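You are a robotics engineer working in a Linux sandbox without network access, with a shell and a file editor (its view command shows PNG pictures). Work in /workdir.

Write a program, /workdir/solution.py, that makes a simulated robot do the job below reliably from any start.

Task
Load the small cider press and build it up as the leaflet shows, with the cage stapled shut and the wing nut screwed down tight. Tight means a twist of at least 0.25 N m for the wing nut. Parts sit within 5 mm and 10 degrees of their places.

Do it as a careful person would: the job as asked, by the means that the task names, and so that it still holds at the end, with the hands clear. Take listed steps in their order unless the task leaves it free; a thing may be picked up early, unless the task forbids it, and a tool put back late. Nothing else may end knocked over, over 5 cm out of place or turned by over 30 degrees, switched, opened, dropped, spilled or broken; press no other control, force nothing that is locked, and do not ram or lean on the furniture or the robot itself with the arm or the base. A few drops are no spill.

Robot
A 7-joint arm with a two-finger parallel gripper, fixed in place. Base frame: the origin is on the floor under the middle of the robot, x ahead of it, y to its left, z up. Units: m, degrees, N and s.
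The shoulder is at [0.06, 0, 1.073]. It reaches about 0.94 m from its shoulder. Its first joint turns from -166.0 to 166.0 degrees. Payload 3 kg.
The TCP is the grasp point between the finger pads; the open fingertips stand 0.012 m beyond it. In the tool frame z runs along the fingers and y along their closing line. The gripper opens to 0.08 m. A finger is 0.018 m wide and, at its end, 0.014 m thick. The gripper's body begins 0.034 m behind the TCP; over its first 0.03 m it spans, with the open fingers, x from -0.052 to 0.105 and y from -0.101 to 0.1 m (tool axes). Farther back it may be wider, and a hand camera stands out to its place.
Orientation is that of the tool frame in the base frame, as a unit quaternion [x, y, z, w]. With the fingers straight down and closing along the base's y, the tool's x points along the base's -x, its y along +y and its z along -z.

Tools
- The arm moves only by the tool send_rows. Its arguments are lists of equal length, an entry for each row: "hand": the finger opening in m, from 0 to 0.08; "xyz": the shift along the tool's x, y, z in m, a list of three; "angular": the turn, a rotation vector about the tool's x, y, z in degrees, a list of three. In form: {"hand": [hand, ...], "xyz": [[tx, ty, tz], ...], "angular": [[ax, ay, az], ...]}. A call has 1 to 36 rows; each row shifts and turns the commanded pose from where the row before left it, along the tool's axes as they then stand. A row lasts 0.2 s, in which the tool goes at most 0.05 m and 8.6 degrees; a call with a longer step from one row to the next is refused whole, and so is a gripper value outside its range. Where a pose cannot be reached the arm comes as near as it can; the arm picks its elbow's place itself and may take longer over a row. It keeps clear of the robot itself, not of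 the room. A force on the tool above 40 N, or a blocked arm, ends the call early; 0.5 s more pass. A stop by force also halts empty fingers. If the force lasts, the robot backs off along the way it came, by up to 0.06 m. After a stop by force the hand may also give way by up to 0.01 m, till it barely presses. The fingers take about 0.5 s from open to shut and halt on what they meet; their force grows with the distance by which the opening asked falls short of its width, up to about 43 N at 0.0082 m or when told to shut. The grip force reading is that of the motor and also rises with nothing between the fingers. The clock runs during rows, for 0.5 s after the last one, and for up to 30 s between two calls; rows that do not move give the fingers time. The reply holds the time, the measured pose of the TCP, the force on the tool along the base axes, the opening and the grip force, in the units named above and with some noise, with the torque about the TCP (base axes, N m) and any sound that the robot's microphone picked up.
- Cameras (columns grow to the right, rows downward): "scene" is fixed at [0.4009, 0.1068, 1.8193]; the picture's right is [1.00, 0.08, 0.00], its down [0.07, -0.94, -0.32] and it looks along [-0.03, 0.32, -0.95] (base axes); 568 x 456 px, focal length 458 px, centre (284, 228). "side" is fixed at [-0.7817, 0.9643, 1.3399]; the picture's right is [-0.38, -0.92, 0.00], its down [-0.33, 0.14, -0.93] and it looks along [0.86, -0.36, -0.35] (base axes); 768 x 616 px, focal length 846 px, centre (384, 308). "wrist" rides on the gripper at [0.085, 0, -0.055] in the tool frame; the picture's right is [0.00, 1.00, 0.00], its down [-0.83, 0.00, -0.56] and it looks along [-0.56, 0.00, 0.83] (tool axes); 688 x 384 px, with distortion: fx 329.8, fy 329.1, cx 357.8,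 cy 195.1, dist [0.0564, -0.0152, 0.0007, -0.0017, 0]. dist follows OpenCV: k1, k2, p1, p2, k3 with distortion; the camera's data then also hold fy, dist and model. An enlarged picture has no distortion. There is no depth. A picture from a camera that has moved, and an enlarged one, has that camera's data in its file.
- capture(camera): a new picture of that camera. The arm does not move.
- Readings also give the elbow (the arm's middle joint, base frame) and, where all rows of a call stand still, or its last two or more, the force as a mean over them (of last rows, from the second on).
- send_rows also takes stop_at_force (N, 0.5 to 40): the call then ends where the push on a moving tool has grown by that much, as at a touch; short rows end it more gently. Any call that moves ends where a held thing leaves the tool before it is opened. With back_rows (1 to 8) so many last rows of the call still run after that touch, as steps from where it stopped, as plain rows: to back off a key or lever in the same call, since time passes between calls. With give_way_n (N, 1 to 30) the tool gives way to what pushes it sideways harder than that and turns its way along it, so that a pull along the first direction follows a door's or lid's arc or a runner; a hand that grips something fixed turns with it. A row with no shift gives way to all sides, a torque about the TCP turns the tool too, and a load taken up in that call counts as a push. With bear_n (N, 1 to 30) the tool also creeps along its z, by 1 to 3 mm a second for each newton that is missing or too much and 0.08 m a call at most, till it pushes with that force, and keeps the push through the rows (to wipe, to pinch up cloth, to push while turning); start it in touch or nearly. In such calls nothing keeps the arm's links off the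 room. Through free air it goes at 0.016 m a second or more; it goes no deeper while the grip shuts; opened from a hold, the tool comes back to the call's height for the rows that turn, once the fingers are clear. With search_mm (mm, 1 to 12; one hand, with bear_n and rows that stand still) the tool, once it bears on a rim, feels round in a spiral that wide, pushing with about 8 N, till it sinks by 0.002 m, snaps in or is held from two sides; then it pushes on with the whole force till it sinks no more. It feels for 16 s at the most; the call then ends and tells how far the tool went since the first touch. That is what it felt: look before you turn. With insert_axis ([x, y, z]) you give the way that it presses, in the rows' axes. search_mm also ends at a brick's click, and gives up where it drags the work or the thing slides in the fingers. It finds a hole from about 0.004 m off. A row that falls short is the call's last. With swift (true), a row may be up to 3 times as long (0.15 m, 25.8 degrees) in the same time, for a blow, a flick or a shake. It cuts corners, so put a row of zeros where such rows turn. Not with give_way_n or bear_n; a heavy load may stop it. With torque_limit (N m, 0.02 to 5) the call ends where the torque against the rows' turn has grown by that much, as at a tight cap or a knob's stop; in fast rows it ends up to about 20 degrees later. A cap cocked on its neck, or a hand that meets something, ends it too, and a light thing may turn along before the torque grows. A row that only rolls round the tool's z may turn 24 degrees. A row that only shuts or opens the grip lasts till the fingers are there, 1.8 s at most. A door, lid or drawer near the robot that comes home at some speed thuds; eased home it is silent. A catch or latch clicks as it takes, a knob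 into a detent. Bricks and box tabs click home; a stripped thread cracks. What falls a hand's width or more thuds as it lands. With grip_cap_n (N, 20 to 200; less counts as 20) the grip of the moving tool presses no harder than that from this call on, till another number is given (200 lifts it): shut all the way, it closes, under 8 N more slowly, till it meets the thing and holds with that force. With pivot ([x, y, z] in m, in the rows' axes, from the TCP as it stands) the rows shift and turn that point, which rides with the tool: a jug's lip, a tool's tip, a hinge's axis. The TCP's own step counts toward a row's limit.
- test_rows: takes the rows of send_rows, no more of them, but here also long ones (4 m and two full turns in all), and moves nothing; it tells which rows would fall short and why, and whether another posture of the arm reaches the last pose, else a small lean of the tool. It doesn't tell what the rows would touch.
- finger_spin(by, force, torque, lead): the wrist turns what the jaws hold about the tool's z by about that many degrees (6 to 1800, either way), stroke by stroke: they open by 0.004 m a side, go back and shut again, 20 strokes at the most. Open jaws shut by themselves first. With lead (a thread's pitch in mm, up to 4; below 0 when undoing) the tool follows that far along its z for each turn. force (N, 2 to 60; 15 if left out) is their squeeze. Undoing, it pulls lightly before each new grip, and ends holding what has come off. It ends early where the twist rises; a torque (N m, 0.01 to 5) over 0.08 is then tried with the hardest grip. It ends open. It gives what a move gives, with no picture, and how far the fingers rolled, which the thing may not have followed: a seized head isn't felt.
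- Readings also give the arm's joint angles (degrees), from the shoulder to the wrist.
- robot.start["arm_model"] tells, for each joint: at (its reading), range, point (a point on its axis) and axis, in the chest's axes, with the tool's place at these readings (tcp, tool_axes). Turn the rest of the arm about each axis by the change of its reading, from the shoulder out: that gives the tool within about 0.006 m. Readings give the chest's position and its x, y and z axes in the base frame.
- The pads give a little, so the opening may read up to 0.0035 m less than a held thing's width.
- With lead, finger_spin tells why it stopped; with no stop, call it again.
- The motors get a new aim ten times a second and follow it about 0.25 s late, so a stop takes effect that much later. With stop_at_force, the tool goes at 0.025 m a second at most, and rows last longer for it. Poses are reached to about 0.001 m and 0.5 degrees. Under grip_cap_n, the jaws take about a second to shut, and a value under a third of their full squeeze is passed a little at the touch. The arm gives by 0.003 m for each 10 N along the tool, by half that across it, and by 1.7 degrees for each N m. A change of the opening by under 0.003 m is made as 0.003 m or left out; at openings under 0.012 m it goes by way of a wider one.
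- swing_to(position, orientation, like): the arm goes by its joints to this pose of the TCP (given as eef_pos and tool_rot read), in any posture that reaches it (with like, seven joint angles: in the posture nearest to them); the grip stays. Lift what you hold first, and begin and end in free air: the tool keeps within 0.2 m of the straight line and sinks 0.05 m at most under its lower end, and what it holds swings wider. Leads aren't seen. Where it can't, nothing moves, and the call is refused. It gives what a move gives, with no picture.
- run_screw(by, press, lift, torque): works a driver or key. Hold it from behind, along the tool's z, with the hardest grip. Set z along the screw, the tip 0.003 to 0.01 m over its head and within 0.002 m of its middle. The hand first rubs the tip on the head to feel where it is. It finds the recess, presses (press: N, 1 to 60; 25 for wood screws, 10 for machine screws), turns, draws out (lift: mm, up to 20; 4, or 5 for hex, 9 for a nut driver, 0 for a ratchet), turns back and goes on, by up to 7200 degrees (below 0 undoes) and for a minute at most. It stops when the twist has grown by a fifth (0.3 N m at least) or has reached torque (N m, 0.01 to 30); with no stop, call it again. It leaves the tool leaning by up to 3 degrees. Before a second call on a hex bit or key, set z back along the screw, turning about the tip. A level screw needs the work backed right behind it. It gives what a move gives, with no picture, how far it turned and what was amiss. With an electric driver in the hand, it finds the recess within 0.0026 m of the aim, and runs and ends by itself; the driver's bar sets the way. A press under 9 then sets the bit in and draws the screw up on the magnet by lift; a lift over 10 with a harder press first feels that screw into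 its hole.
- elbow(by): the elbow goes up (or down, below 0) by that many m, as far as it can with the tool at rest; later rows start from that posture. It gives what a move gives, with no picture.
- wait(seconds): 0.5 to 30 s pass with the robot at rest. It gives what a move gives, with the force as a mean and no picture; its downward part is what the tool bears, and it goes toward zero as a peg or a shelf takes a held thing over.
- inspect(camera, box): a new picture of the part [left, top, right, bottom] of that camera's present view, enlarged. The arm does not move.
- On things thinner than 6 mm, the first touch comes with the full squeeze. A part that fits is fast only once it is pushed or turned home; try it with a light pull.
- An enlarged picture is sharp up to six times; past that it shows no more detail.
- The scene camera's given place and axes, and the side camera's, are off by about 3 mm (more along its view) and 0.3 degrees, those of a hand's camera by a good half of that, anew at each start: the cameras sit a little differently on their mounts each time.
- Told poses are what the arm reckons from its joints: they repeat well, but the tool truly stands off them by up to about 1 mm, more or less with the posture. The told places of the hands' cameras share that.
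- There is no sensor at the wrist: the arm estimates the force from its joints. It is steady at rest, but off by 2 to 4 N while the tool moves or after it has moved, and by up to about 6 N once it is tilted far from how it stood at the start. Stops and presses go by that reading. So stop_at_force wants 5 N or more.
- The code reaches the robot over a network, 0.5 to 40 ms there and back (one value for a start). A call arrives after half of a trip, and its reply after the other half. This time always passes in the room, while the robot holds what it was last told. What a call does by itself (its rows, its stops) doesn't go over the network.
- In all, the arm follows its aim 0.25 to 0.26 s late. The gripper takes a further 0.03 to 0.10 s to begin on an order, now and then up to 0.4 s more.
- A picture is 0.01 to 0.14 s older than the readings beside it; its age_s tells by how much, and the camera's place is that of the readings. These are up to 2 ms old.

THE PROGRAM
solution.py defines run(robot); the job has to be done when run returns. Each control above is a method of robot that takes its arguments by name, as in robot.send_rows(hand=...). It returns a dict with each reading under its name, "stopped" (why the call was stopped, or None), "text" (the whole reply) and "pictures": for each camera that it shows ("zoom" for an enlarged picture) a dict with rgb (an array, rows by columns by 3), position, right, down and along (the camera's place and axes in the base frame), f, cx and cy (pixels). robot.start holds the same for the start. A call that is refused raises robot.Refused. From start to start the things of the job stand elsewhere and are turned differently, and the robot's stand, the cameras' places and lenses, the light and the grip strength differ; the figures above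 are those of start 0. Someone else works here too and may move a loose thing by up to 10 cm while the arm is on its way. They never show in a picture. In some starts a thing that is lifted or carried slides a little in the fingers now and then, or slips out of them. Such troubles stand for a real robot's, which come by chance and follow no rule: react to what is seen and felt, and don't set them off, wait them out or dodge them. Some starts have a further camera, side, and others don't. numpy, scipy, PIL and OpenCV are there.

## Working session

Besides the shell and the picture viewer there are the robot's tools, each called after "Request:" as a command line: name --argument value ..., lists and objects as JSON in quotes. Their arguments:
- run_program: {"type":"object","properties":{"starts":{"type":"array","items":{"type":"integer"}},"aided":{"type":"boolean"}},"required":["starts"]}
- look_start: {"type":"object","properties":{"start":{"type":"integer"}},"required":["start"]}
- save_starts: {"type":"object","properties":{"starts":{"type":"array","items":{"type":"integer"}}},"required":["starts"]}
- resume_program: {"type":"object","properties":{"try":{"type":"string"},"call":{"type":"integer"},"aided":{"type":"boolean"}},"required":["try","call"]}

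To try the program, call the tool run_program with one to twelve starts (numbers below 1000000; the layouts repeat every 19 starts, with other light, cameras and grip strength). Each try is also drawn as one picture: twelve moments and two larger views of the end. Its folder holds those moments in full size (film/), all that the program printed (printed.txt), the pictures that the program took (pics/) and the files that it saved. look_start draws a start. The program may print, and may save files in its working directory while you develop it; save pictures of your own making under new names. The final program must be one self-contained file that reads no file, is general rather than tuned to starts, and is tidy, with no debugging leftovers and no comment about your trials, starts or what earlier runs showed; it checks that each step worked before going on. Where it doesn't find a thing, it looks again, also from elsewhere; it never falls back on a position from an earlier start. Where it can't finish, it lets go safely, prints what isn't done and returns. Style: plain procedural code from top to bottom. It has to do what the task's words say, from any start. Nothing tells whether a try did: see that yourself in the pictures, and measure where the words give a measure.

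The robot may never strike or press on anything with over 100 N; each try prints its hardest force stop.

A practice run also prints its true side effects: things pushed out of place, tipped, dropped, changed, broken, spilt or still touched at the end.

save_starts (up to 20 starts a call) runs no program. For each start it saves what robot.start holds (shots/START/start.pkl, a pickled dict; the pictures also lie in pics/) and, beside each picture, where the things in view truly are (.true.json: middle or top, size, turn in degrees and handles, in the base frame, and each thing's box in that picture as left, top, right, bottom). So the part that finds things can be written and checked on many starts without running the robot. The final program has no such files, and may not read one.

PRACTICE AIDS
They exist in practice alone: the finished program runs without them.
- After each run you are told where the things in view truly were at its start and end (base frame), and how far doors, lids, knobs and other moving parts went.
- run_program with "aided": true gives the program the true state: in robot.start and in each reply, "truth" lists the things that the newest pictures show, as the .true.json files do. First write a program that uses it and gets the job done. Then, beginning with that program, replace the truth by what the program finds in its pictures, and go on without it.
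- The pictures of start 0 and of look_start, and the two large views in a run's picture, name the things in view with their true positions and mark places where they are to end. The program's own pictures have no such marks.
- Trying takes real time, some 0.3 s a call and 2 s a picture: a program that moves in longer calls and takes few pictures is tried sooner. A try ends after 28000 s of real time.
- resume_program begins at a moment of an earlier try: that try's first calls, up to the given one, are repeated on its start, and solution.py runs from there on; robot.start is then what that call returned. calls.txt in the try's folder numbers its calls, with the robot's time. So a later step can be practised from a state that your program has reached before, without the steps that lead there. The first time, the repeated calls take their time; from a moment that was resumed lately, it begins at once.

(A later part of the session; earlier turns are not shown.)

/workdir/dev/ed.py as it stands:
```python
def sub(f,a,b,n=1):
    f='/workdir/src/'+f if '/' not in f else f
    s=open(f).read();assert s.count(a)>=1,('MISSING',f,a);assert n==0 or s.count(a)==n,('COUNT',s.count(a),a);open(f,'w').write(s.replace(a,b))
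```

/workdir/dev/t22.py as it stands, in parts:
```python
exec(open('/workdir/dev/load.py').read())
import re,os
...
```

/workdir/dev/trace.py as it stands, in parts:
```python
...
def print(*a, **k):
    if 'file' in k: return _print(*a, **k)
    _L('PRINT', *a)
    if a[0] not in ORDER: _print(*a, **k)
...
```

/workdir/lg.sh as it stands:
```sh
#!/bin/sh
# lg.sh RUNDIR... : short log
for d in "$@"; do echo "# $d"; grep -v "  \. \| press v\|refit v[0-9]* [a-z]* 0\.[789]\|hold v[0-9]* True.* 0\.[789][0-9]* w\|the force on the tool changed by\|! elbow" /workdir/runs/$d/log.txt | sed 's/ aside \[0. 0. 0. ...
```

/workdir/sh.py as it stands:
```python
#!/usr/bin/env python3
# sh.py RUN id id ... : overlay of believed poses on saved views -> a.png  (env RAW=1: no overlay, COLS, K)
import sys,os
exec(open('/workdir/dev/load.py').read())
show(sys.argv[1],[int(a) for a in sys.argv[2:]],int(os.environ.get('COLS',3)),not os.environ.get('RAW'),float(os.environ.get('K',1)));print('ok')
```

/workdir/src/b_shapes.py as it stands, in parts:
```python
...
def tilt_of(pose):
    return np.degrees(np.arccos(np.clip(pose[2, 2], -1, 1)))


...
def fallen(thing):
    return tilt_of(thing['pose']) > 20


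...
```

Request:
run_program --starts '[22,23,27,31,33,34,35,36,37,20,24,30]'

```text
start 22: the program ran to its end; ended at 618 s after 398 calls; force stops 0; side effects: none; picture: runs/032_start22/film.png
truly, at the start (base frame, m): pulp bundle middle [0.399, 0.218, 0.771], turned -14.0 degrees; cage half middle [0.47, 0.591, 0.786], turned 173.0 degrees; cage staple middle [0.22, 0.505, 0.767], turned -32.0 degrees; half-moon board middle [0.355, 0.74, 0.758], turned -59.0 degrees; press block middle [0.116, 0.565, 0.75], turned 39.0 degrees; pulp bundle middle [0.607, 0.145, 0.771], turned -115.0 degrees; cage half middle [0.762, 0.279, 0.786], turned -123.0 degrees; cage staple middle [0.25, 0.552, 0.767], turned -32.0 degrees; half-moon board middle [0.627, 0.447, 0.758], turned -2.0 degrees; press block middle [0.57, 0.274, 0.75], turned -169.0 degrees; pressure plate middle [0.795, 0.136, 0.75], turned 83.0 degrees; wing nut middle [0.66, 0.049, 0.755], turned -6.0 degrees; staple block middle [0.235, 0.529, 0.753], turned -32.0 degrees
truly, at the end (base frame, m): pulp bundle middle [0.482, 0.411, 0.815], turned -46.0 degrees; cage half middle [0.434, 0.364, 0.83], turned 135.0 degrees; cage staple middle [0.405, 0.442, 0.871], turned -50.0 degrees; half-moon board middle [0.483, 0.412, 0.864], turned -45.0 degrees; press block middle [0.447, 0.403, 0.888], turned -47.0 degrees; pulp bundle middle [0.437, 0.367, 0.815], turned 134.0 degrees; cage half middle [0.485, 0.413, 0.83], turned -44.0 degrees; cage staple middle [0.514, 0.336, 0.871], turned -49.0 degrees; half-moon board middle [0.436, 0.367, 0.864], turned 135.0 degrees; press block middle [0.473, 0.376, 0.888], turned 133.0 degrees; pressure plate middle [0.461, 0.388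, 0.908], turned 96.0 degrees; wing nut middle [0.46, 0.389, 0.934], turned -41.0 degrees; staple block middle [0.235, 0.529, 0.753], turned -32.0 degrees; leaflet middle [0.752, 0.599, 0.873], turned -44.0 degrees
The press is built up and the wing nut is tight.

start 23: the program crashed; ended at 277 s after 179 calls; force stops 0; side effects: none; picture: runs/032_start23/film.png
truly, at the start (base frame, m): pulp bundle middle [0.036, 0.595, 0.771], turned 132.0 degrees; cage half middle [0.337, 0.651, 0.786], turned 148.0 degrees; cage staple middle [0.163, 0.577, 0.767], turned -25.0 degrees; half-moon board middle [0.449, 0.558, 0.758], turned 62.0 degrees; press block middle [0.209, 0.454, 0.75], turned -78.0 degrees; pulp bundle middle [0.328, 0.292, 0.771], turned 115.0 degrees; cage half middle [0.596, 0.353, 0.786], turned 127.0 degrees; cage staple middle [0.187, 0.628, 0.767], turned -25.0 degrees; half-moon board middle [0.639, 0.017, 0.758], turned -154.0 degrees; press block middle [0.481, 0.167, 0.75], turned 177.0 degrees; pressure plate middle [0.748, 0.075, 0.75], turned 44.0 degrees; wing nut middle [0.713, 0.234, 0.755], turned 108.0 degrees
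truly, at the end (base frame, m): pulp bundle middle [0.402, 0.402, 0.815], turned 135.0 degrees; cage half middle [0.399, 0.399, 0.83], turned 135.0 degrees; cage staple middle [0.369, 0.478, 0.871], turned -45.0 degrees; half-moon board middle [0.449, 0.558, 0.758], turned 62.0 degrees; press block middle [0.209, 0.454, 0.75], turned -78.0 degrees; pulp bundle middle [0.446, 0.447, 0.815], turned -45.0 degrees; cage half middle [0.448, 0.449, 0.83], turned -45.0 degrees; cage staple middle [0.477, 0.37, 0.871], turned -45.0 degrees; half-moon board middle [0.401, 0.402, 0.864], turned 135.0 degrees; press block middle [0.481, 0.167, 0.75], turned 177.0 degrees; pressure plate middle [0.748, 0.075, 0.75], turned 44.0 degrees; wing nut middle [0.713, 0.234, 0.755], turned 108.0 degrees; staple block middle [0.175, 0.602, 0.753], turned -25.0 degrees; leaflet middle [0.624, 0.7, 0.873], turned -44.0 degrees
Traceback (most recent call last):
  File "solution.py", line 1940, in run
    try: _run(_Rob(robot))
         ~~~~^^^^^^^^^^^^^
  File "solution.py", line 1874, in run
    build(w)
    ~~~~~^^^
  File "solution.py", line 1845, in build
    next_step(w, kind)
    ~~~~~~~~~^^^^^^^^^
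  File "solution.py", line 1824, in next_step
    needless = pick['cost'] - best_placings(w, pick['thing'], places)[0][0]
                              ~~~~~~~~~~~~~^^^^^^^^^^^^^^^^^^^^^^^^^^
  File "solution.py", line 1301, in best_placings
    cost = grasp['cost'] + min(costs + [3 + grasp['later']] * (fallen(thing) and grasp['later'] < 6))
                                       ~~~~~~~~~~~~~~~~~~~~~^~~~~~~~~~~~~~~~~~~~~~~~~~~~~~~~~~~~~~~~
TypeError: can't multiply sequence by non-int of type 'numpy.bool'

start 27: the program ran to its end; ended at 490 s after 304 calls; force stops 0; side effects: none; picture: runs/032_start27/film.png
truly, at the start (base frame, m): pulp bundle middle [0.629, 0.229, 0.771], turned -38.0 degrees; cage half middle [0.852, 0.17, 0.786], turned 34.0 degrees; cage staple middle [0.74, 0.297, 0.767], turned -65.0 degrees; half-moon board middle [0.856, -0.005, 0.758], turned 39.0 degrees; press block middle [0.778, 0.439, 0.75], turned -146.0 degrees; pulp bundle middle [0.547, 0.037, 0.771], turned 107.0 degrees; cage half middle [0.712, -0.402, 0.786], turned -84.0 degrees; cage staple middle [0.791, 0.32, 0.767], turned -65.0 degrees; half-moon board middle [0.919, -0.215, 0.758], turned -171.0 degrees; press block middle [0.671, -0.149, 0.75], turned -84.0 degrees; pressure plate middle [0.565, -0.218, 0.75], turned 153.0 degrees; wing nut middle [0.561, -0.424, 0.755], turned 52.0 degrees
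truly, at the end (base frame, m): pulp bundle middle [0.732, 0.0, 0.815], turned -91.0 degrees; cage half middle [0.664, 0.0, 0.83], turned 90.0 degrees; cage staple middle [0.7, 0.076, 0.871], turned -89.0 degrees; half-moon board middle [0.856, -0.005, 0.758], turned 39.0 degrees; press block middle [0.778, 0.439, 0.75], turned -146.0 degrees; pulp bundle middle [0.669, 0.0, 0.815], turned 89.0 degrees; cage half middle [0.734, 0.0, 0.83], turned -90.0 degrees; cage staple middle [0.791, 0.32, 0.767], turned -65.0 degrees; half-moon board middle [0.919, -0.215, 0.758], turned -171.0 degrees; press block middle [0.671, -0.149, 0.75], turned -84.0 degrees; pressure plate middle [0.565, -0.218, 0.75], turned 153.0 degrees; wing nut middle [0.561, -0.424, 0.755], turned 52.0 degrees; staple block middle [0.765, 0.308, 0.753], turned -65.0 degrees
Not done: not found: holder. Still to be fitted: staple, board, block, plate, nut.

start 31: the program crashed; ended at 289 s after 185 calls; force stops 0; side effects: none; picture: runs/032_start31/film.png
truly, at the start (base frame, m): pulp bundle middle [0.246, 0.452, 0.771], turned 155.0 degrees; cage half middle [0.342, 0.731, 0.786], turned -149.0 degrees; cage staple middle [0.111, 0.734, 0.767], turned -7.0 degrees; half-moon board middle [0.409, 0.616, 0.758], turned 134.0 degrees; press block middle [0.155, 0.53, 0.75], turned -61.0 degrees; pulp bundle middle [0.505, 0.288, 0.771], turned 97.0 degrees; cage half middle [0.714, 0.392, 0.786], turned 96.0 degrees; cage staple middle [0.118, 0.789, 0.767], turned -7.0 degrees; half-moon board middle [0.744, 0.101, 0.758], turned -152.0 degrees; press block middle [0.569, 0.339, 0.75], turned 41.0 degrees; pressure plate middle [0.577, 0.101, 0.75], turned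 -138.0 degrees; wing nut middle [0.624, 0.21, 0.755], turned -88.0 degrees
truly, at the end (base frame, m): pulp bundle middle [0.403, 0.472, 0.815], turned 134.0 degrees; cage half middle [0.449, 0.518, 0.83], turned -45.0 degrees; cage staple middle [0.478, 0.44, 0.871], turned -46.0 degrees; half-moon board middle [0.409, 0.616, 0.758], turned 134.0 degrees; press block middle [0.155, 0.53, 0.75], turned -61.0 degrees; pulp bundle middle [0.446, 0.517, 0.815], turned -45.0 degrees; cage half middle [0.4, 0.47, 0.83], turned 135.0 degrees; cage staple middle [0.371, 0.547, 0.871], turned -46.0 degrees; half-moon board middle [0.403, 0.473, 0.864], turned 135.0 degrees; press block middle [0.569, 0.339, 0.75], turned 41.0 degrees; pressure plate middle [0.577, 0.101, 0.75], turned -138.0 degrees; wing nut middle [0.624, 0.21, 0.755], turned -88.0 degrees; leaflet middle [0.636, 0.774, 0.873], turned -41.0 degrees
Traceback (most recent call last):
  File "solution.py", line 1940, in run
    try: _run(_Rob(robot))
         ~~~~^^^^^^^^^^^^^
  File "solution.py", line 1874, in run
    build(w)
    ~~~~~^^^
  File "solution.py", line 1845, in build
    next_step(w, kind)
    ~~~~~~~~~^^^^^^^^^
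  File "solution.py", line 1824, in next_step
    needless = pick['cost'] - best_placings(w, pick['thing'], places)[0][0]
                              ~~~~~~~~~~~~~^^^^^^^^^^^^^^^^^^^^^^^^^^
  File "solution.py", line 1301, in best_placings
    cost = grasp['cost'] + min(costs + [3 + grasp['later']] * (fallen(thing) and grasp['later'] < 6))
                                       ~~~~~~~~~~~~~~~~~~~~~^~~~~~~~~~~~~~~~~~~~~~~~~~~~~~~~~~~~~~~~
TypeError: can't multiply sequence by non-int of type 'numpy.bool'

start 33: the program ran to its end; ended at 585 s after 375 calls; force stops 0; side effects: none; picture: runs/032_start33/film.png
truly, at the start (base frame, m): pulp bundle middle [0.225, 0.594, 0.771], turned 52.0 degrees; cage half middle [0.226, 0.738, 0.786], turned -151.0 degrees; cage staple middle [0.091, 0.584, 0.767], turned -36.0 degrees; half-moon board middle [0.0, 0.734, 0.758], turned -7.0 degrees; press block middle [0.212, 0.48, 0.75], turned 114.0 degrees; pulp bundle middle [0.372, 0.34, 0.771], turned -3.0 degrees; cage half middle [0.532, 0.478, 0.786], turned -137.0 degrees; cage staple middle [0.124, 0.63, 0.767], turned -36.0 degrees; half-moon board middle [0.591, 0.309, 0.758], turned -91.0 degrees; press block middle [0.704, 0.363, 0.75], turned -117.0 degrees; pressure plate middle [0.576, 0.1, 0.75], turned -116.0 degrees; wing nut middle [0.651, 0.477, 0.755], turned -159.0 degrees
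truly, at the end (base frame, m): pulp bundle middle [0.367, 0.508, 0.815], turned 135.0 degrees; cage half middle [0.364, 0.505, 0.83], turned 136.0 degrees; cage staple middle [0.335, 0.583, 0.871], turned -46.0 degrees; half-moon board middle [0.411, 0.554, 0.864], turned -45.0 degrees; press block middle [0.376, 0.545, 0.888], turned 134.0 degrees; pulp bundle middle [0.411, 0.552, 0.815], turned -45.0 degrees; cage half middle [0.414, 0.556, 0.83], turned -44.0 degrees; cage staple middle [0.443, 0.477, 0.871], turned -45.0 degrees; half-moon board middle [0.367, 0.508, 0.864], turned 135.0 degrees; press block middle [0.403, 0.518, 0.888], turned -45.0 degrees; pressure plate middle [0.389, 0.531, 0.908], turned -110.0 degrees; wing nut middle [0.389, 0.53, 0.934], turned 180.0 degrees; leaflet middle [0.575, 0.765, 0.873], turned -42.0 degrees; staple block middle [0.108, 0.607, 0.753], turned -36.0 degrees
The press is built up and the wing nut is tight.

start 34: the program crashed; ended at 280 s after 182 calls; force stops 0; side effects: none; picture: runs/032_start34/film.png
truly, at the start (base frame, m): pulp bundle middle [0.165, 0.557, 0.771], turned 38.0 degrees; cage half middle [0.335, 0.6, 0.786], turned -140.0 degrees; cage staple middle [0.14, 0.67, 0.767], turned -15.0 degrees; half-moon board middle [0.401, 0.528, 0.758], turned -139.0 degrees; press block middle [0.012, 0.635, 0.75], turned -66.0 degrees; pulp bundle middle [0.43, 0.219, 0.771], turned 100.0 degrees; cage half middle [0.547, 0.362, 0.786], turned 61.0 degrees; cage staple middle [0.154, 0.724, 0.767], turned -15.0 degrees; half-moon board middle [0.568, 0.17, 0.758], turned 52.0 degrees; press block middle [0.63, 0.05, 0.75], turned 25.0 degrees; pressure plate middle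 [0.808, 0.202, 0.75], turned 64.0 degrees; wing nut middle [0.682, 0.211, 0.755], turned 163.0 degrees
truly, at the end (base frame, m): pulp bundle middle [0.41, 0.412, 0.815], turned -43.0 degrees; cage half middle [0.364, 0.364, 0.83], turned 136.0 degrees; cage staple middle [0.334, 0.442, 0.871], turned -50.0 degrees; half-moon board middle [0.401, 0.528, 0.758], turned -139.0 degrees; press block middle [0.012, 0.635, 0.75], turned -66.0 degrees; pulp bundle middle [0.365, 0.366, 0.815], turned 135.0 degrees; cage half middle [0.414, 0.412, 0.83], turned -44.0 degrees; cage staple middle [0.443, 0.335, 0.871], turned 130.0 degrees; half-moon board middle [0.366, 0.366, 0.864], turned 135.0 degrees; press block middle [0.63, 0.05, 0.75], turned 25.0 degrees; pressure plate middle [0.808, 0.202, 0.75], turned 64.0 degrees; wing nut middle [0.682, 0.211, 0.755], turned 163.0 degrees; leaflet middle [0.601, 0.676, 0.873], turned -41.0 degrees; staple block middle [0.147, 0.697, 0.753], turned -15.0 degrees
Traceback (most recent call last):
  File "solution.py", line 1940, in run
    try: _run(_Rob(robot))
         ~~~~^^^^^^^^^^^^^
  File "solution.py", line 1874, in run
    build(w)
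    ~~~~~^^^
  File "solution.py", line 1845, in build
    next_step(w, kind)
    ~~~~~~~~~^^^^^^^^^
  File "solution.py", line 1831, in next_step
    if not any(move_aside(w, thing) for thing in things if kind != 'staple' or fallen(thing)):
           ~~~^^^^^^^^^^^^^^^^^^^^^^^^^^^^^^^^^^^^^^^^^^^^^^^^^^^^^^^^^^^^^^^^^^^^^^^^^^^^^^^
  File "solution.py", line 1831, in <genexpr>
    if not any(move_aside(w, thing) for thing in things if kind != 'staple' or fallen(thing)):
               ~~~~~~~~~~^^^^^^^^^^
  File "solution.py", line 1806, in move_aside
    spot = spot_on_bench(w, thing, pick['grasp']) if pick and pick['cost'] <= most else None
           ~~~~~~~~~~~~~^^^^^^^^^^^^^^^^^^^^^^^^^
  File "solution.py", line 1320, in spot_on_bench
    placings = best_placings(later, dict(kind=kind, pose=settled), free_places(w, kind))
  File "solution.py", line 1301, in best_placings
    cost = grasp['cost'] + min(costs + [3 + grasp['later']] * (fallen(thing) and grasp['later'] < 6))
                                       ~~~~~~~~~~~~~~~~~~~~~^~~~~~~~~~~~~~~~~~~~~~~~~~~~~~~~~~~~~~~~
TypeError: can't multiply sequence by non-int of type 'numpy.bool'

start 35: the program crashed; ended at 162 s after 102 calls; force stops 0; side effects: none; picture: runs/032_start35/film.png
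truly, at the start (base frame, m): pulp bundle middle [0.198, 0.59, 0.771], turned 139.0 degrees; cage half middle [0.524, 0.667, 0.786], turned 146.0 degrees; cage staple middle [0.161, 0.693, 0.767], turned -42.0 degrees; half-moon board middle [0.343, 0.77, 0.758], turned -78.0 degrees; press block middle [0.152, 0.832, 0.75], turned -77.0 degrees; pulp bundle middle [0.389, 0.389, 0.771], turned -30.0 degrees; cage half middle [0.738, 0.444, 0.786], turned 95.0 degrees; cage staple middle [0.199, 0.734, 0.767], turned -42.0 degrees; half-moon board middle [0.634, 0.35, 0.758], turned -37.0 degrees; press block middle [0.79, 0.24, 0.75], turned -20.0 degrees; pressure plate middle [0.547, 0.214, 0.75], turned -73.0 degrees; wing nut middle [0.701, 0.219, 0.755], turned -45.0 degrees
truly, at the end (base frame, m): pulp bundle middle [0.473, 0.474, 0.815], turned 135.0 degrees; cage half middle [0.524, 0.667, 0.786], turned 146.0 degrees; cage staple middle [0.161, 0.693, 0.767], turned -42.0 degrees; half-moon board middle [0.343, 0.77, 0.758], turned -78.0 degrees; press block middle [0.152, 0.832, 0.75], turned -77.0 degrees; pulp bundle middle [0.52, 0.52, 0.815], turned -46.0 degrees; cage half middle [0.471, 0.47, 0.83], turned 135.0 degrees; cage staple middle [0.199, 0.734, 0.767], turned -42.0 degrees; half-moon board middle [0.634, 0.35, 0.758], turned -37.0 degrees; press block middle [0.79, 0.24, 0.75], turned -20.0 degrees; pressure plate middle [0.547, 0.214, 0.75], turned -73.0 degrees; wing nut middle [0.701, 0.219, 0.755], turned -45.0 degrees; staple block middle [0.18, 0.713, 0.753], turned -42.0 degrees; leaflet middle [0.672, 0.805, 0.873], turned -40.0 degrees
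Traceback (most recent call last):
  File "solution.py", line 1940, in run
    try: _run(_Rob(robot))
         ~~~~^^^^^^^^^^^^^
  File "solution.py", line 1874, in run
    build(w)
    ~~~~~^^^
  File "solution.py", line 1845, in build
    next_step(w, kind)
    ~~~~~~~~~^^^^^^^^^
  File "solution.py", line 1824, in next_step
    needless = pick['cost'] - best_placings(w, pick['thing'], places)[0][0]
                              ~~~~~~~~~~~~~^^^^^^^^^^^^^^^^^^^^^^^^^^
  File "solution.py", line 1301, in best_placings
    cost = grasp['cost'] + min(costs + [3 + grasp['later']] * (fallen(thing) and grasp['later'] < 6))
                                       ~~~~~~~~~~~~~~~~~~~~~^~~~~~~~~~~~~~~~~~~~~~~~~~~~~~~~~~~~~~~~
TypeError: can't multiply sequence by non-int of type 'numpy.bool'

start 36: the program crashed; ended at 144 s after 93 calls; force stops 0; side effects: none; picture: runs/032_start36/film.png
truly, at the start (base frame, m): pulp bundle middle [0.339, 0.514, 0.771], turned -75.0 degrees; cage half middle [0.507, 0.628, 0.786], turned 79.0 degrees; cage staple middle [0.286, 0.661, 0.767], turned -28.0 degrees; half-moon board middle [0.157, 0.747, 0.758], turned 71.0 degrees; press block middle [0.212, 0.609, 0.75], turned 37.0 degrees; pulp bundle middle [0.691, 0.255, 0.771], turned -50.0 degrees; cage half middle [0.897, 0.277, 0.786], turned 36.0 degrees; cage staple middle [0.312, 0.711, 0.767], turned -28.0 degrees; half-moon board middle [0.415, 0.353, 0.758], turned 144.0 degrees; press block middle [0.544, 0.326, 0.75], turned 30.0 degrees; pressure plate middle [0.61, 0.177, 0.75], turned -103.0 degrees; wing nut middle [0.687, 0.431, 0.755], turned 9.0 degrees
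truly, at the end (base frame, m): pulp bundle middle [0.509, 0.438, 0.815], turned 135.0 degrees; cage half middle [0.506, 0.434, 0.83], turned 134.0 degrees; cage staple middle [0.286, 0.661, 0.767], turned -28.0 degrees; half-moon board middle [0.157, 0.747, 0.758], turned 71.0 degrees; press block middle [0.212, 0.609, 0.75], turned 37.0 degrees; pulp bundle middle [0.554, 0.483, 0.815], turned -45.0 degrees; cage half middle [0.897, 0.277, 0.786], turned 36.0 degrees; cage staple middle [0.312, 0.711, 0.767], turned -28.0 degrees; half-moon board middle [0.415, 0.353, 0.758], turned 144.0 degrees; press block middle [0.544, 0.326, 0.75], turned 30.0 degrees; pressure plate middle [0.61, 0.177, 0.75], turned -103.0 degrees; wing nut middle [0.687, 0.431, 0.755], turned 9.0 degrees; staple block middle [0.299, 0.686, 0.753], turned -28.0 degrees; leaflet middle [0.765, 0.713, 0.873], turned -41.0 degrees
Traceback (most recent call last):
  File "solution.py", line 1940, in run
    try: _run(_Rob(robot))
         ~~~~^^^^^^^^^^^^^
  File "solution.py", line 1874, in run
    build(w)
    ~~~~~^^^
  File "solution.py", line 1845, in build
    next_step(w, kind)
    ~~~~~~~~~^^^^^^^^^
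  File "solution.py", line 1824, in next_step
    needless = pick['cost'] - best_placings(w, pick['thing'], places)[0][0]
                              ~~~~~~~~~~~~~^^^^^^^^^^^^^^^^^^^^^^^^^^
  File "solution.py", line 1301, in best_placings
    cost = grasp['cost'] + min(costs + [3 + grasp['later']] * (fallen(thing) and grasp['later'] < 6))
                                       ~~~~~~~~~~~~~~~~~~~~~^~~~~~~~~~~~~~~~~~~~~~~~~~~~~~~~~~~~~~~~
TypeError: can't multiply sequence by non-int of type 'numpy.bool'

start 37: the program crashed; ended at 138 s after 91 calls; force stops 0; side effects: none; picture: runs/032_start37/film.png
truly, at the start (base frame, m): pulp bundle middle [0.266, 0.686, 0.771], turned 64.0 degrees; cage half middle [0.484, 0.685, 0.786], turned -100.0 degrees; cage staple middle [0.116, 0.696, 0.767], turned -45.0 degrees; half-moon board middle [0.27, 0.526, 0.758], turned -7.0 degrees; press block middle [0.263, 0.796, 0.75], turned 128.0 degrees; pulp bundle middle [0.45, 0.364, 0.771], turned 98.0 degrees; cage half middle [0.762, 0.349, 0.786], turned -176.0 degrees; cage staple middle [0.155, 0.736, 0.767], turned -45.0 degrees; half-moon board middle [0.564, 0.295, 0.758], turned 50.0 degrees; press block middle [0.37, 0.321, 0.75], turned -150.0 degrees; pressure plate middle [0.704, 0.135, 0.75], turned -47.0 degrees; wing nut middle [0.507, 0.205, 0.755], turned 139.0 degrees; staple block middle [0.135, 0.716, 0.753], turned -45.0 degrees
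truly, at the end (base frame, m): pulp bundle middle [0.482, 0.552, 0.815], turned -45.0 degrees; cage half middle [0.484, 0.685, 0.786], turned -100.0 degrees; cage staple middle [0.116, 0.696, 0.767], turned -45.0 degrees; half-moon board middle [0.27, 0.526, 0.758], turned -7.0 degrees; press block middle [0.263, 0.796, 0.75], turned 128.0 degrees; pulp bundle middle [0.438, 0.508, 0.815], turned 136.0 degrees; cage half middle [0.434, 0.505, 0.83], turned 135.0 degrees; cage staple middle [0.155, 0.736, 0.767], turned -45.0 degrees; half-moon board middle [0.564, 0.295, 0.758], turned 50.0 degrees; press block middle [0.37, 0.321, 0.75], turned -150.0 degrees; pressure plate middle [0.704, 0.135, 0.75], turned -47.0 degrees; wing nut middle [0.507, 0.205, 0.755], turned 139.0 degrees; staple block middle [0.135, 0.716, 0.753], turned -45.0 degrees; leaflet middle [0.681, 0.806, 0.873], turned -42.0 degrees
Traceback (most recent call last):
  File "solution.py", line 1940, in run
    try: _run(_Rob(robot))
         ~~~~^^^^^^^^^^^^^
  File "solution.py", line 1874, in run
    build(w)
    ~~~~~^^^
  File "solution.py", line 1845, in build
    next_step(w, kind)
    ~~~~~~~~~^^^^^^^^^
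  File "solution.py", line 1831, in next_step
    if not any(move_aside(w, thing) for thing in things if kind != 'staple' or fallen(thing)):
           ~~~^^^^^^^^^^^^^^^^^^^^^^^^^^^^^^^^^^^^^^^^^^^^^^^^^^^^^^^^^^^^^^^^^^^^^^^^^^^^^^^
  File "solution.py", line 1831, in <genexpr>
    if not any(move_aside(w, thing) for thing in things if kind != 'staple' or fallen(thing)):
               ~~~~~~~~~~^^^^^^^^^^
  File "solution.py", line 1806, in move_aside
    spot = spot_on_bench(w, thing, pick['grasp']) if pick and pick['cost'] <= most else None
           ~~~~~~~~~~~~~^^^^^^^^^^^^^^^^^^^^^^^^^
  File "solution.py", line 1320, in spot_on_bench
    placings = best_placings(later, dict(kind=kind, pose=settled), free_places(w, kind))
  File "solution.py", line 1301, in best_placings
    cost = grasp['cost'] + min(costs + [3 + grasp['later']] * (fallen(thing) and grasp['later'] < 6))
                                       ~~~~~~~~~~~~~~~~~~~~~^~~~~~~~~~~~~~~~~~~~~~~~~~~~~~~~~~~~~~~~
TypeError: can't multiply sequence by non-int of type 'numpy.bool'

start 20: the program crashed; ended at 148 s after 90 calls; force stops 0; side effects: none; picture: runs/032_start20/film.png
truly, at the start (base frame, m): pulp bundle middle [0.225, 0.404, 0.771], turned -103.0 degrees; cage half middle [0.422, 0.578, 0.786], turned -115.0 degrees; cage staple middle [0.242, 0.671, 0.767], turned -34.0 degrees; half-moon board middle [0.19, 0.557, 0.758], turned 147.0 degrees; press block middle [0.024, 0.582, 0.75], turned -25.0 degrees; pulp bundle middle [0.622, 0.013, 0.771], turned 94.0 degrees; cage half middle [0.638, 0.357, 0.786], turned 105.0 degrees; cage staple middle [0.273, 0.717, 0.767], turned -34.0 degrees; half-moon board middle [0.383, 0.268, 0.758], turned 79.0 degrees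; press block middle [0.818, 0.197, 0.75], turned 74.0 degrees; pressure plate middle [0.438, 0.121, 0.75], turned 20.0 degrees; wing nut middle [0.546, 0.167, 0.755], turned 75.0 degrees
truly, at the end (base frame, m): pulp bundle middle [0.449, 0.448, 0.815], turned -45.0 degrees; cage half middle [0.422, 0.578, 0.786], turned -115.0 degrees; cage staple middle [0.242, 0.671, 0.767], turned -34.0 degrees; half-moon board middle [0.19, 0.557, 0.758], turned 147.0 degrees; press block middle [0.024, 0.582, 0.75], turned -25.0 degrees; pulp bundle middle [0.403, 0.403, 0.815], turned 136.0 degrees; cage half middle [0.399, 0.4, 0.83], turned 136.0 degrees; cage staple middle [0.273, 0.717, 0.767], turned -34.0 degrees; half-moon board middle [0.383, 0.268, 0.758], turned 79.0 degrees; press block middle [0.818, 0.197, 0.75], turned 74.0 degrees; pressure plate middle [0.438, 0.121, 0.75], turned 20.0 degrees; wing nut middle [0.546, 0.167, 0.755], turned 75.0 degrees; staple block middle [0.258, 0.694, 0.753], turned -34.0 degrees; leaflet middle [0.704, 0.635, 0.873], turned -47.0 degrees
Traceback (most recent call last):
  File "solution.py", line 1940, in run
    try: _run(_Rob(robot))
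         ~~~~^^^^^^^^^^^^^
  File "solution.py", line 1874, in run
    build(w)
    ~~~~~^^^
  File "solution.py", line 1845, in build
    next_step(w, kind)
    ~~~~~~~~~^^^^^^^^^
  File "solution.py", line 1824, in next_step
    needless = pick['cost'] - best_placings(w, pick['thing'], places)[0][0]
                              ~~~~~~~~~~~~~^^^^^^^^^^^^^^^^^^^^^^^^^^
  File "solution.py", line 1301, in best_placings
    cost = grasp['cost'] + min(costs + [3 + grasp['later']] * (fallen(thing) and grasp['later'] < 6))
                                       ~~~~~~~~~~~~~~~~~~~~~^~~~~~~~~~~~~~~~~~~~~~~~~~~~~~~~~~~~~~~~
TypeError: can't multiply sequence by non-int of type 'numpy.bool'

start 24: the program crashed; ended at 163 s after 98 calls; force stops 0; side effects: none; picture: runs/032_start24/film.png
truly, at the start (base frame, m): pulp bundle middle [0.146, 0.365, 0.771], turned 172.0 degrees; cage half middle [0.075, 0.587, 0.786], turned 30.0 degrees; cage staple middle [-0.133, 0.478, 0.767], turned 2.0 degrees; half-moon board middle [0.252, 0.677, 0.758], turned 32.0 degrees; press block middle [0.021, 0.447, 0.75], turned -140.0 degrees; pulp bundle middle [0.611, 0.338, 0.771], turned 4.0 degrees; cage half middle [0.421, 0.592, 0.786], turned 17.0 degrees; cage staple middle [-0.135, 0.534, 0.767], turned 2.0 degrees; half-moon board middle [0.479, 0.479, 0.758], turned 164.0 degrees; press block middle [0.408, 0.359, 0.75], turned 18.0 degrees; pressure plate middle [0.676, 0.618, 0.75], turned 118.0 degrees; wing nut middle [0.609, 0.471, 0.755], turned -45.0 degrees
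truly, at the end (base frame, m): pulp bundle middle [0.25, 0.466, 0.815], turned 179.0 degrees; cage half middle [0.074, 0.662, 0.771], turned 42.0 degrees; cage staple middle [-0.133, 0.478, 0.767], turned 2.0 degrees; half-moon board middle [0.252, 0.677, 0.758], turned 32.0 degrees; press block middle [0.021, 0.447, 0.75], turned -140.0 degrees; pulp bundle middle [0.25, 0.531, 0.815], turned 0.0 degrees; cage half middle [0.251, 0.534, 0.83], turned 0.0 degrees; cage staple middle [-0.135, 0.534, 0.767], turned 2.0 degrees; half-moon board middle [0.479, 0.479, 0.758], turned 164.0 degrees; press block middle [0.408, 0.359, 0.75], turned 18.0 degrees; pressure plate middle [0.676, 0.618, 0.75], turned 118.0 degrees; wing nut middle [0.609, 0.471, 0.755], turned -45.0 degrees; leaflet middle [0.303, 0.852, 0.873], turned 2.0 degrees
Traceback (most recent call last):
  File "solution.py", line 1940, in run
    try: _run(_Rob(robot))
         ~~~~^^^^^^^^^^^^^
  File "solution.py", line 1874, in run
    build(w)
    ~~~~~^^^
  File "solution.py", line 1845, in build
    next_step(w, kind)
    ~~~~~~~~~^^^^^^^^^
  File "solution.py", line 1831, in next_step
    if not any(move_aside(w, thing) for thing in things if kind != 'staple' or fallen(thing)):
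           ~~~^^^^^^^^^^^^^^^^^^^^^^^^^^^^^^^^^^^^^^^^^^^^^^^^^^^^^^^^^^^^^^^^^^^^^^^^^^^^^^^
  File "solution.py", line 1831, in <genexpr>
    if not any(move_aside(w, thing) for thing in things if kind != 'staple' or fallen(thing)):
               ~~~~~~~~~~^^^^^^^^^^
  File "solution.py", line 1806, in move_aside
    spot = spot_on_bench(w, thing, pick['grasp']) if pick and pick['cost'] <= most else None
           ~~~~~~~~~~~~~^^^^^^^^^^^^^^^^^^^^^^^^^
  File "solution.py", line 1320, in spot_on_bench
    placings = best_placings(later, dict(kind=kind, pose=settled), free_places(w, kind))
  File "solution.py", line 1301, in best_placings
    cost = grasp['cost'] + min(costs + [3 + grasp['later']] * (fallen(thing) and grasp['later'] < 6))
                                       ~~~~~~~~~~~~~~~~~~~~~^~~~~~~~~~~~~~~~~~~~~~~~~~~~~~~~~~~~~~~~
TypeError: can't multiply sequence by non-int of type 'numpy.bool'

start 30: the program crashed; ended at 153 s after 95 calls; force stops 0; side effects: none; picture: runs/032_start30/film.png
truly, at the start (base frame, m): pulp bundle middle [0.228, 0.522, 0.771], turned 34.0 degrees; cage half middle [0.36, 0.704, 0.786], turned 137.0 degrees; cage staple middle [0.191, 0.753, 0.767], turned -23.0 degrees; half-moon board middle [0.314, 0.385, 0.758], turned 1.0 degrees; press block middle [0.155, 0.607, 0.75], turned -121.0 degrees; pulp bundle middle [0.626, 0.075, 0.771], turned 147.0 degrees; cage half middle [0.66, 0.435, 0.786], turned 47.0 degrees; cage staple middle [0.213, 0.804, 0.767], turned -23.0 degrees; half-moon board middle [0.536, 0.579, 0.758], turned -77.0 degrees; press block middle [0.511, 0.371, 0.75], turned -172.0 degrees; pressure plate middle [0.772, 0.13, 0.75], turned -50.0 degrees; wing nut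 middle [0.484, 0.246, 0.755], turned -39.0 degrees
truly, at the end (base frame, m): pulp bundle middle [0.449, 0.519, 0.815], turned -45.0 degrees; cage half middle [0.399, 0.47, 0.83], turned 135.0 degrees; cage staple middle [0.191, 0.753, 0.767], turned -23.0 degrees; half-moon board middle [0.314, 0.385, 0.758], turned 1.0 degrees; press block middle [0.155, 0.607, 0.75], turned -121.0 degrees; pulp bundle middle [0.402, 0.473, 0.815], turned 134.0 degrees; cage half middle [0.66, 0.435, 0.786], turned 47.0 degrees; cage staple middle [0.213, 0.804, 0.767], turned -23.0 degrees; half-moon board middle [0.536, 0.579, 0.758], turned -77.0 degrees; press block middle [0.511, 0.371, 0.75], turned -172.0 degrees; pressure plate middle [0.772, 0.13, 0.75], turned -50.0 degrees; wing nut middle [0.484, 0.246, 0.755], turned -39.0 degrees; staple block middle [0.202, 0.778, 0.753], turned -23.0 degrees; leaflet middle [0.695, 0.719, 0.873], turned -45.0 degrees
Traceback (most recent call last):
  File "solution.py", line 1940, in run
    try: _run(_Rob(robot))
         ~~~~^^^^^^^^^^^^^
  File "solution.py", line 1874, in run
    build(w)
    ~~~~~^^^
  File "solution.py", line 1845, in build
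    next_step(w, kind)
    ~~~~~~~~~^^^^^^^^^
  File "solution.py", line 1824, in next_step
    needless = pick['cost'] - best_placings(w, pick['thing'], places)[0][0]
                              ~~~~~~~~~~~~~^^^^^^^^^^^^^^^^^^^^^^^^^^
  File "solution.py", line 1301, in best_placings
    cost = grasp['cost'] + min(costs + [3 + grasp['later']] * (fallen(thing) and grasp['later'] < 6))
                                       ~~~~~~~~~~~~~~~~~~~~~^~~~~~~~~~~~~~~~~~~~~~~~~~~~~~~~~~~~~~~~
TypeError: can't multiply sequence by non-int of type 'numpy.bool'
```

```bash
cd /workdir
python3 - <<'E'
import sys; sys.path.insert(0,'/workdir/dev')
from ed import sub
sub('b_shapes.py',"    return tilt_of(thing['pose']) > 20","    return bool(tilt_of(thing['pose']) > 20)")
E
python3 -c "import numpy; print(numpy.__version__)"; grep -n "\] \* (\|\] \* [a-z]" src/*.py | cut -c1-170; W=170 ./lg.sh 032_start27 032_start24 | grep -v "nut gap\|found v[0-9]* \[\]" | grep -v "down -\?[01]\.\| True \["
```

```text
2.3.5
src/b_shapes.py:122:    points = a[edge] + share[:, None] * (b - a)[edge]
src/c_arm.py:35:        rotation = rotation @ cv2.Rodrigues(chain['axes'][i] * angle)[0]
src/c_arm.py:126:        read_arm(w, w['robot'].send_rows(hand=[w['opening']] * len(steps), xyz=[s[:3, 3].tolist() for s in steps],
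src/c_arm.py:238:    return np.linalg.norm(offsets - shares[..., None] * lines, axis=2) < 0.025
src/d_vision.py:24:    return view['centre'] + view['f'] * local[..., :2] / np.maximum(local[..., 2:], 1e-3)
src/d_vision.py:74:            k = lens['f'] * scale / tile['f']
src/d_vision.py:77:    return make_view(w, 'scene', dict(lens, rgb=joined, f=lens['f'] * scale, cx=centre[0], cy=centre[1]))
src/d_vision.py:103:    left, right = (shape['left'] * rays).sum(1) > 0, (shape['right'] * rays).sum(1) > 0
src/d_vision.py:104:    index = np.flatnonzero(((left ^ right) | (shape['sharp'] & left)) & (np.abs((shape['along'] * rays).sum(1)) < 0.9))
src/d_vision.py:120:        places = (pixels + aside * normals[:, ::-1] * [-1, 1] - 0.5)[:, None] + offsets[:, None] * normals[:, None]
src/d_vision.py:127:    return offsets[best] * (peaks[best] > 0), peaks[best] ** 2 / (peaks[best] ** 2 + 0.06 ** 2)
src/d_vision.py:142:    slopes = np.c_[normals, -(normals * local[:, :2]).sum(1) / local[:, 2]] * view['f'] / local[:, 2:]
src/e_find.py:95:            doubled = np.c_[normals[:, 0] ** 2 - normals[:, 1] ** 2, 2 * normals.prod(1)] * (0.5 + outline[:, None])
src/e_find.py:142:            downs = [UPRIGHT] * (kind != 'staple') + DOWNS.get(kind, []) * fallen_too
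src/f_plan.py:101:                             if cv2.pointPolygonTest(foot, middle[:2] + middle[2] * np.array(line[:2]), True) > MM]
src/f_plan.py:190:    tip = turn(*skew[1] * np.cross(tool[:3, 1], [0, 0, 1]))
src/f_plan.py:292:        cost = grasp['cost'] + min(costs + [3 + grasp['later']] * (fallen(thing) and grasp['later'] < 6))
src/f_plan.py:293:        found = sorted(found + [(cost, grasp)] * bool(np.isfinite(cost)), key=lambda f: f[0])
src/g_look.py:15:    return lens['position'] + lens['along'] * (BENCH - lens['position'][2]) / lens['along'][2]
src/h_handle.py:67:            way = [shift(*pick['aside'] * share) @ raised(w['aim'], 0.003) for share in (0, 1)]
src/h_handle.py:87:        return goal @ shift(middle[0], middle[1] * (kind == 'staple')) @ turn(z=-np.degrees(np.arctan2(across, along)))
# 032_start27
27 survey ['pr', 'le', 'pl', 'bu', 'bu', 'ho', 'bo', 'bo', 'ca', 'ca', 'bl', 'bl', 'nu', 'st', 'st'] mount [ 0.1  0.4 -1.4] [-0.1  0.1  0. ]
27 == pick bundle [0.546, 0.037, 0.771] at [-19.  30.  56.] lean 17 cost 1.7
45 == pick bundle [0.628, 0.23, 0.771] at [19. 30. 56.] lean 17 cost 1.7
65 == pick cage [0.71, -0.403, 0.786] at [ 0. 61. 86.] lean 52 cost 0.8
85 == pick cage [0.854, 0.17, 0.786] at [ 0. 61. 86.] lean 45 cost 2.8
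106 refit v24 cage 0.66 [0.  0.5 0. ] [-0.  -0.   0.1]
106 == pick staple [0.739, 0.298, 0.767] at [ 0.  0. 16.] lean 0 cost 0.1
126 refit v29 staple 0.58 [ 0.9 -0.4  0. ] [-0.   0.   0.4]
126 staple False [ 1.1 -0.1  0. ] 1.1
126 == look round ['staple']
129 refit v30 staple 0.46 [ 0.5 -1.8 -0. ] [ 0. -0.  8.]
129 found v30 [('staple', [0.7, 0.075, 0.87], 95, np.True_)]
131 refit v31 staple 0 [0. 0. 0.] [0. 0. 0.]
133 refit v32 staple 0.68 [ 1.5 -5.2 -0. ] [ 0. -0.  3.]
133 found v32 [('staple', [0.694, -0.077, 0.871], -87, np.False_)]
194 found v46 [('holder', [0.766, 0.31, 0.753], 115, None)]
194 == pick staple [0.694, -0.077, 0.871] at [ 0.  0. 16.] lean 0 cost 0.0
202 refit v47 staple 0.53 [ 8.5 -7.2 -0. ] [ 0.  -0.   1.2]
203 == pick staple [0.688, -0.086, 0.871] at [ 0.  0. 16.] lean 0 cost 0.0
206 refit v48 staple 0.55 [ -0.1 -23.2  -0. ] [-0.   0.  -6.1]
207 == pick staple [0.664, -0.088, 0.871] at [ 0.  0. 16.] lean 0 cost 0.0
210 refit v49 staple 0.52 [ 1.2 -0.2 -0. ] [ -0.    0.  -10.7]
211 == pick staple [0.664, -0.089, 0.871] at [ 0.  0. 16.] lean 0 cost 0.0
214 refit v50 staple 0.49 [ 0.7  0.4 -0. ] [-0.  -0.  -3.8]
215 == look round ['staple']
218 refit v51 staple 0.61 [ 0.1 -1.3 -0. ] [ 0. -0.  3.]
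220 refit v52 staple 0 [0. 0. 0.] [0. 0. 0.]
220 found v52 [('staple', [0.821, 0.334, 0.754], 118, None)]
302 Not done: not found: holder. Still to be fitted: staple, board, block, plate, nut.
304 end 489.8
# 032_start24
21 survey ['pr', 'le', 'pl', 'bu', 'bu', 'ho', 'bo', 'bo', 'ca', 'ca', 'bl', 'bl', 'nu', 'st', 'st'] mount [ 0.4 -1.1 -0.5] [ 0.1 -0.1 -0. ]
21 == pick bundle [0.612, 0.338, 0.771] at [19. 30. 56.] lean 17 cost 1.6
44 == pick bundle [0.145, 0.365, 0.771] at [-19.  30.  56.] lean 17 cost 1.8
62 == pick cage [0.075, 0.587, 0.786] at [ 0. 61. 86.] lean 52 cost 0.8
75   ! send_rows {} ['stopped in row 4: the held thing left the tool']
75 travel failed [ 98.6  18.7  -3.8 121.8 -73.6  50.2 -50.8] [ -57.9  -27.1 -134.3] [ 19.   -0.2 -14.5]
76 == look round ['cage']
79 found v18 [('cage', [0.076, 0.662, 0.771], 43, None)]
79 == pick cage [0.422, 0.592, 0.786] at [52. 33. 86.] lean 60 cost 2.7
98 Traceback (most recent call last):
  File "solution.py", line 1940, in run
    try: _run(_Rob(robot))
         ~~~~^^^^^^^^^^^^^
  File "solution.py", line 1874, in run
    build(w)
    ~~~~~^^^
  File "solution.py", line 1845, in build
    next_step(w, kind)
    ~~~~~~~~~^^^^^^^^^
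  File "solution.py", line 1831, in next_step
    if not any(move_aside(w, thing) for thing in things if kind != 'staple' or fallen(thing)):
           ~~~^^^^^^^^^^^^^^^^^^^^^^^^^^^^^^^^^^^^^^^^^^^^^^^^^^^^^^^^^^^^^^^^^^^^^^^^^^^^^^^
  File "solution.py", line 1831, in <genexpr>
    if not any(move_aside(w, thing) for thing in things if kind != 'staple' or fallen(thing)):
               ~~~~~~~~~~^^^^^^^^^^
  File "solution.py", line 1806, in move_aside
    spot = spot_on_bench(w, thing, pick['grasp']) if pick and pick['cost'] <= most else None
           ~~~~~~~~~~~~~^^^^^^^^^^^^^^^^^^^^^^^^^
  File "solution.py", line 1320, in spot_on_bench
    placings = best_placings(later, dict(kind=kind, pose=settled), free_places(w, kind))
  File "solution.py", line 1301, in best_placings
    cost = grasp['cost'] + min(costs + [3 + grasp['later']] * (fallen(thing) and grasp['later'] < 6))
                                       ~~~~~~~~~~~~~~~~~~~~~^~~~~~~~~~~~~~~~~~~~~~~~~~~~~~~~~~~~~~~~
TypeError: can't multiply sequence by non-int of type 'numpy.bool'
```

```bash
cd /workdir && COLS=2 python3 sh.py 032_start27 29 30 32 46
```

```text
ok
```

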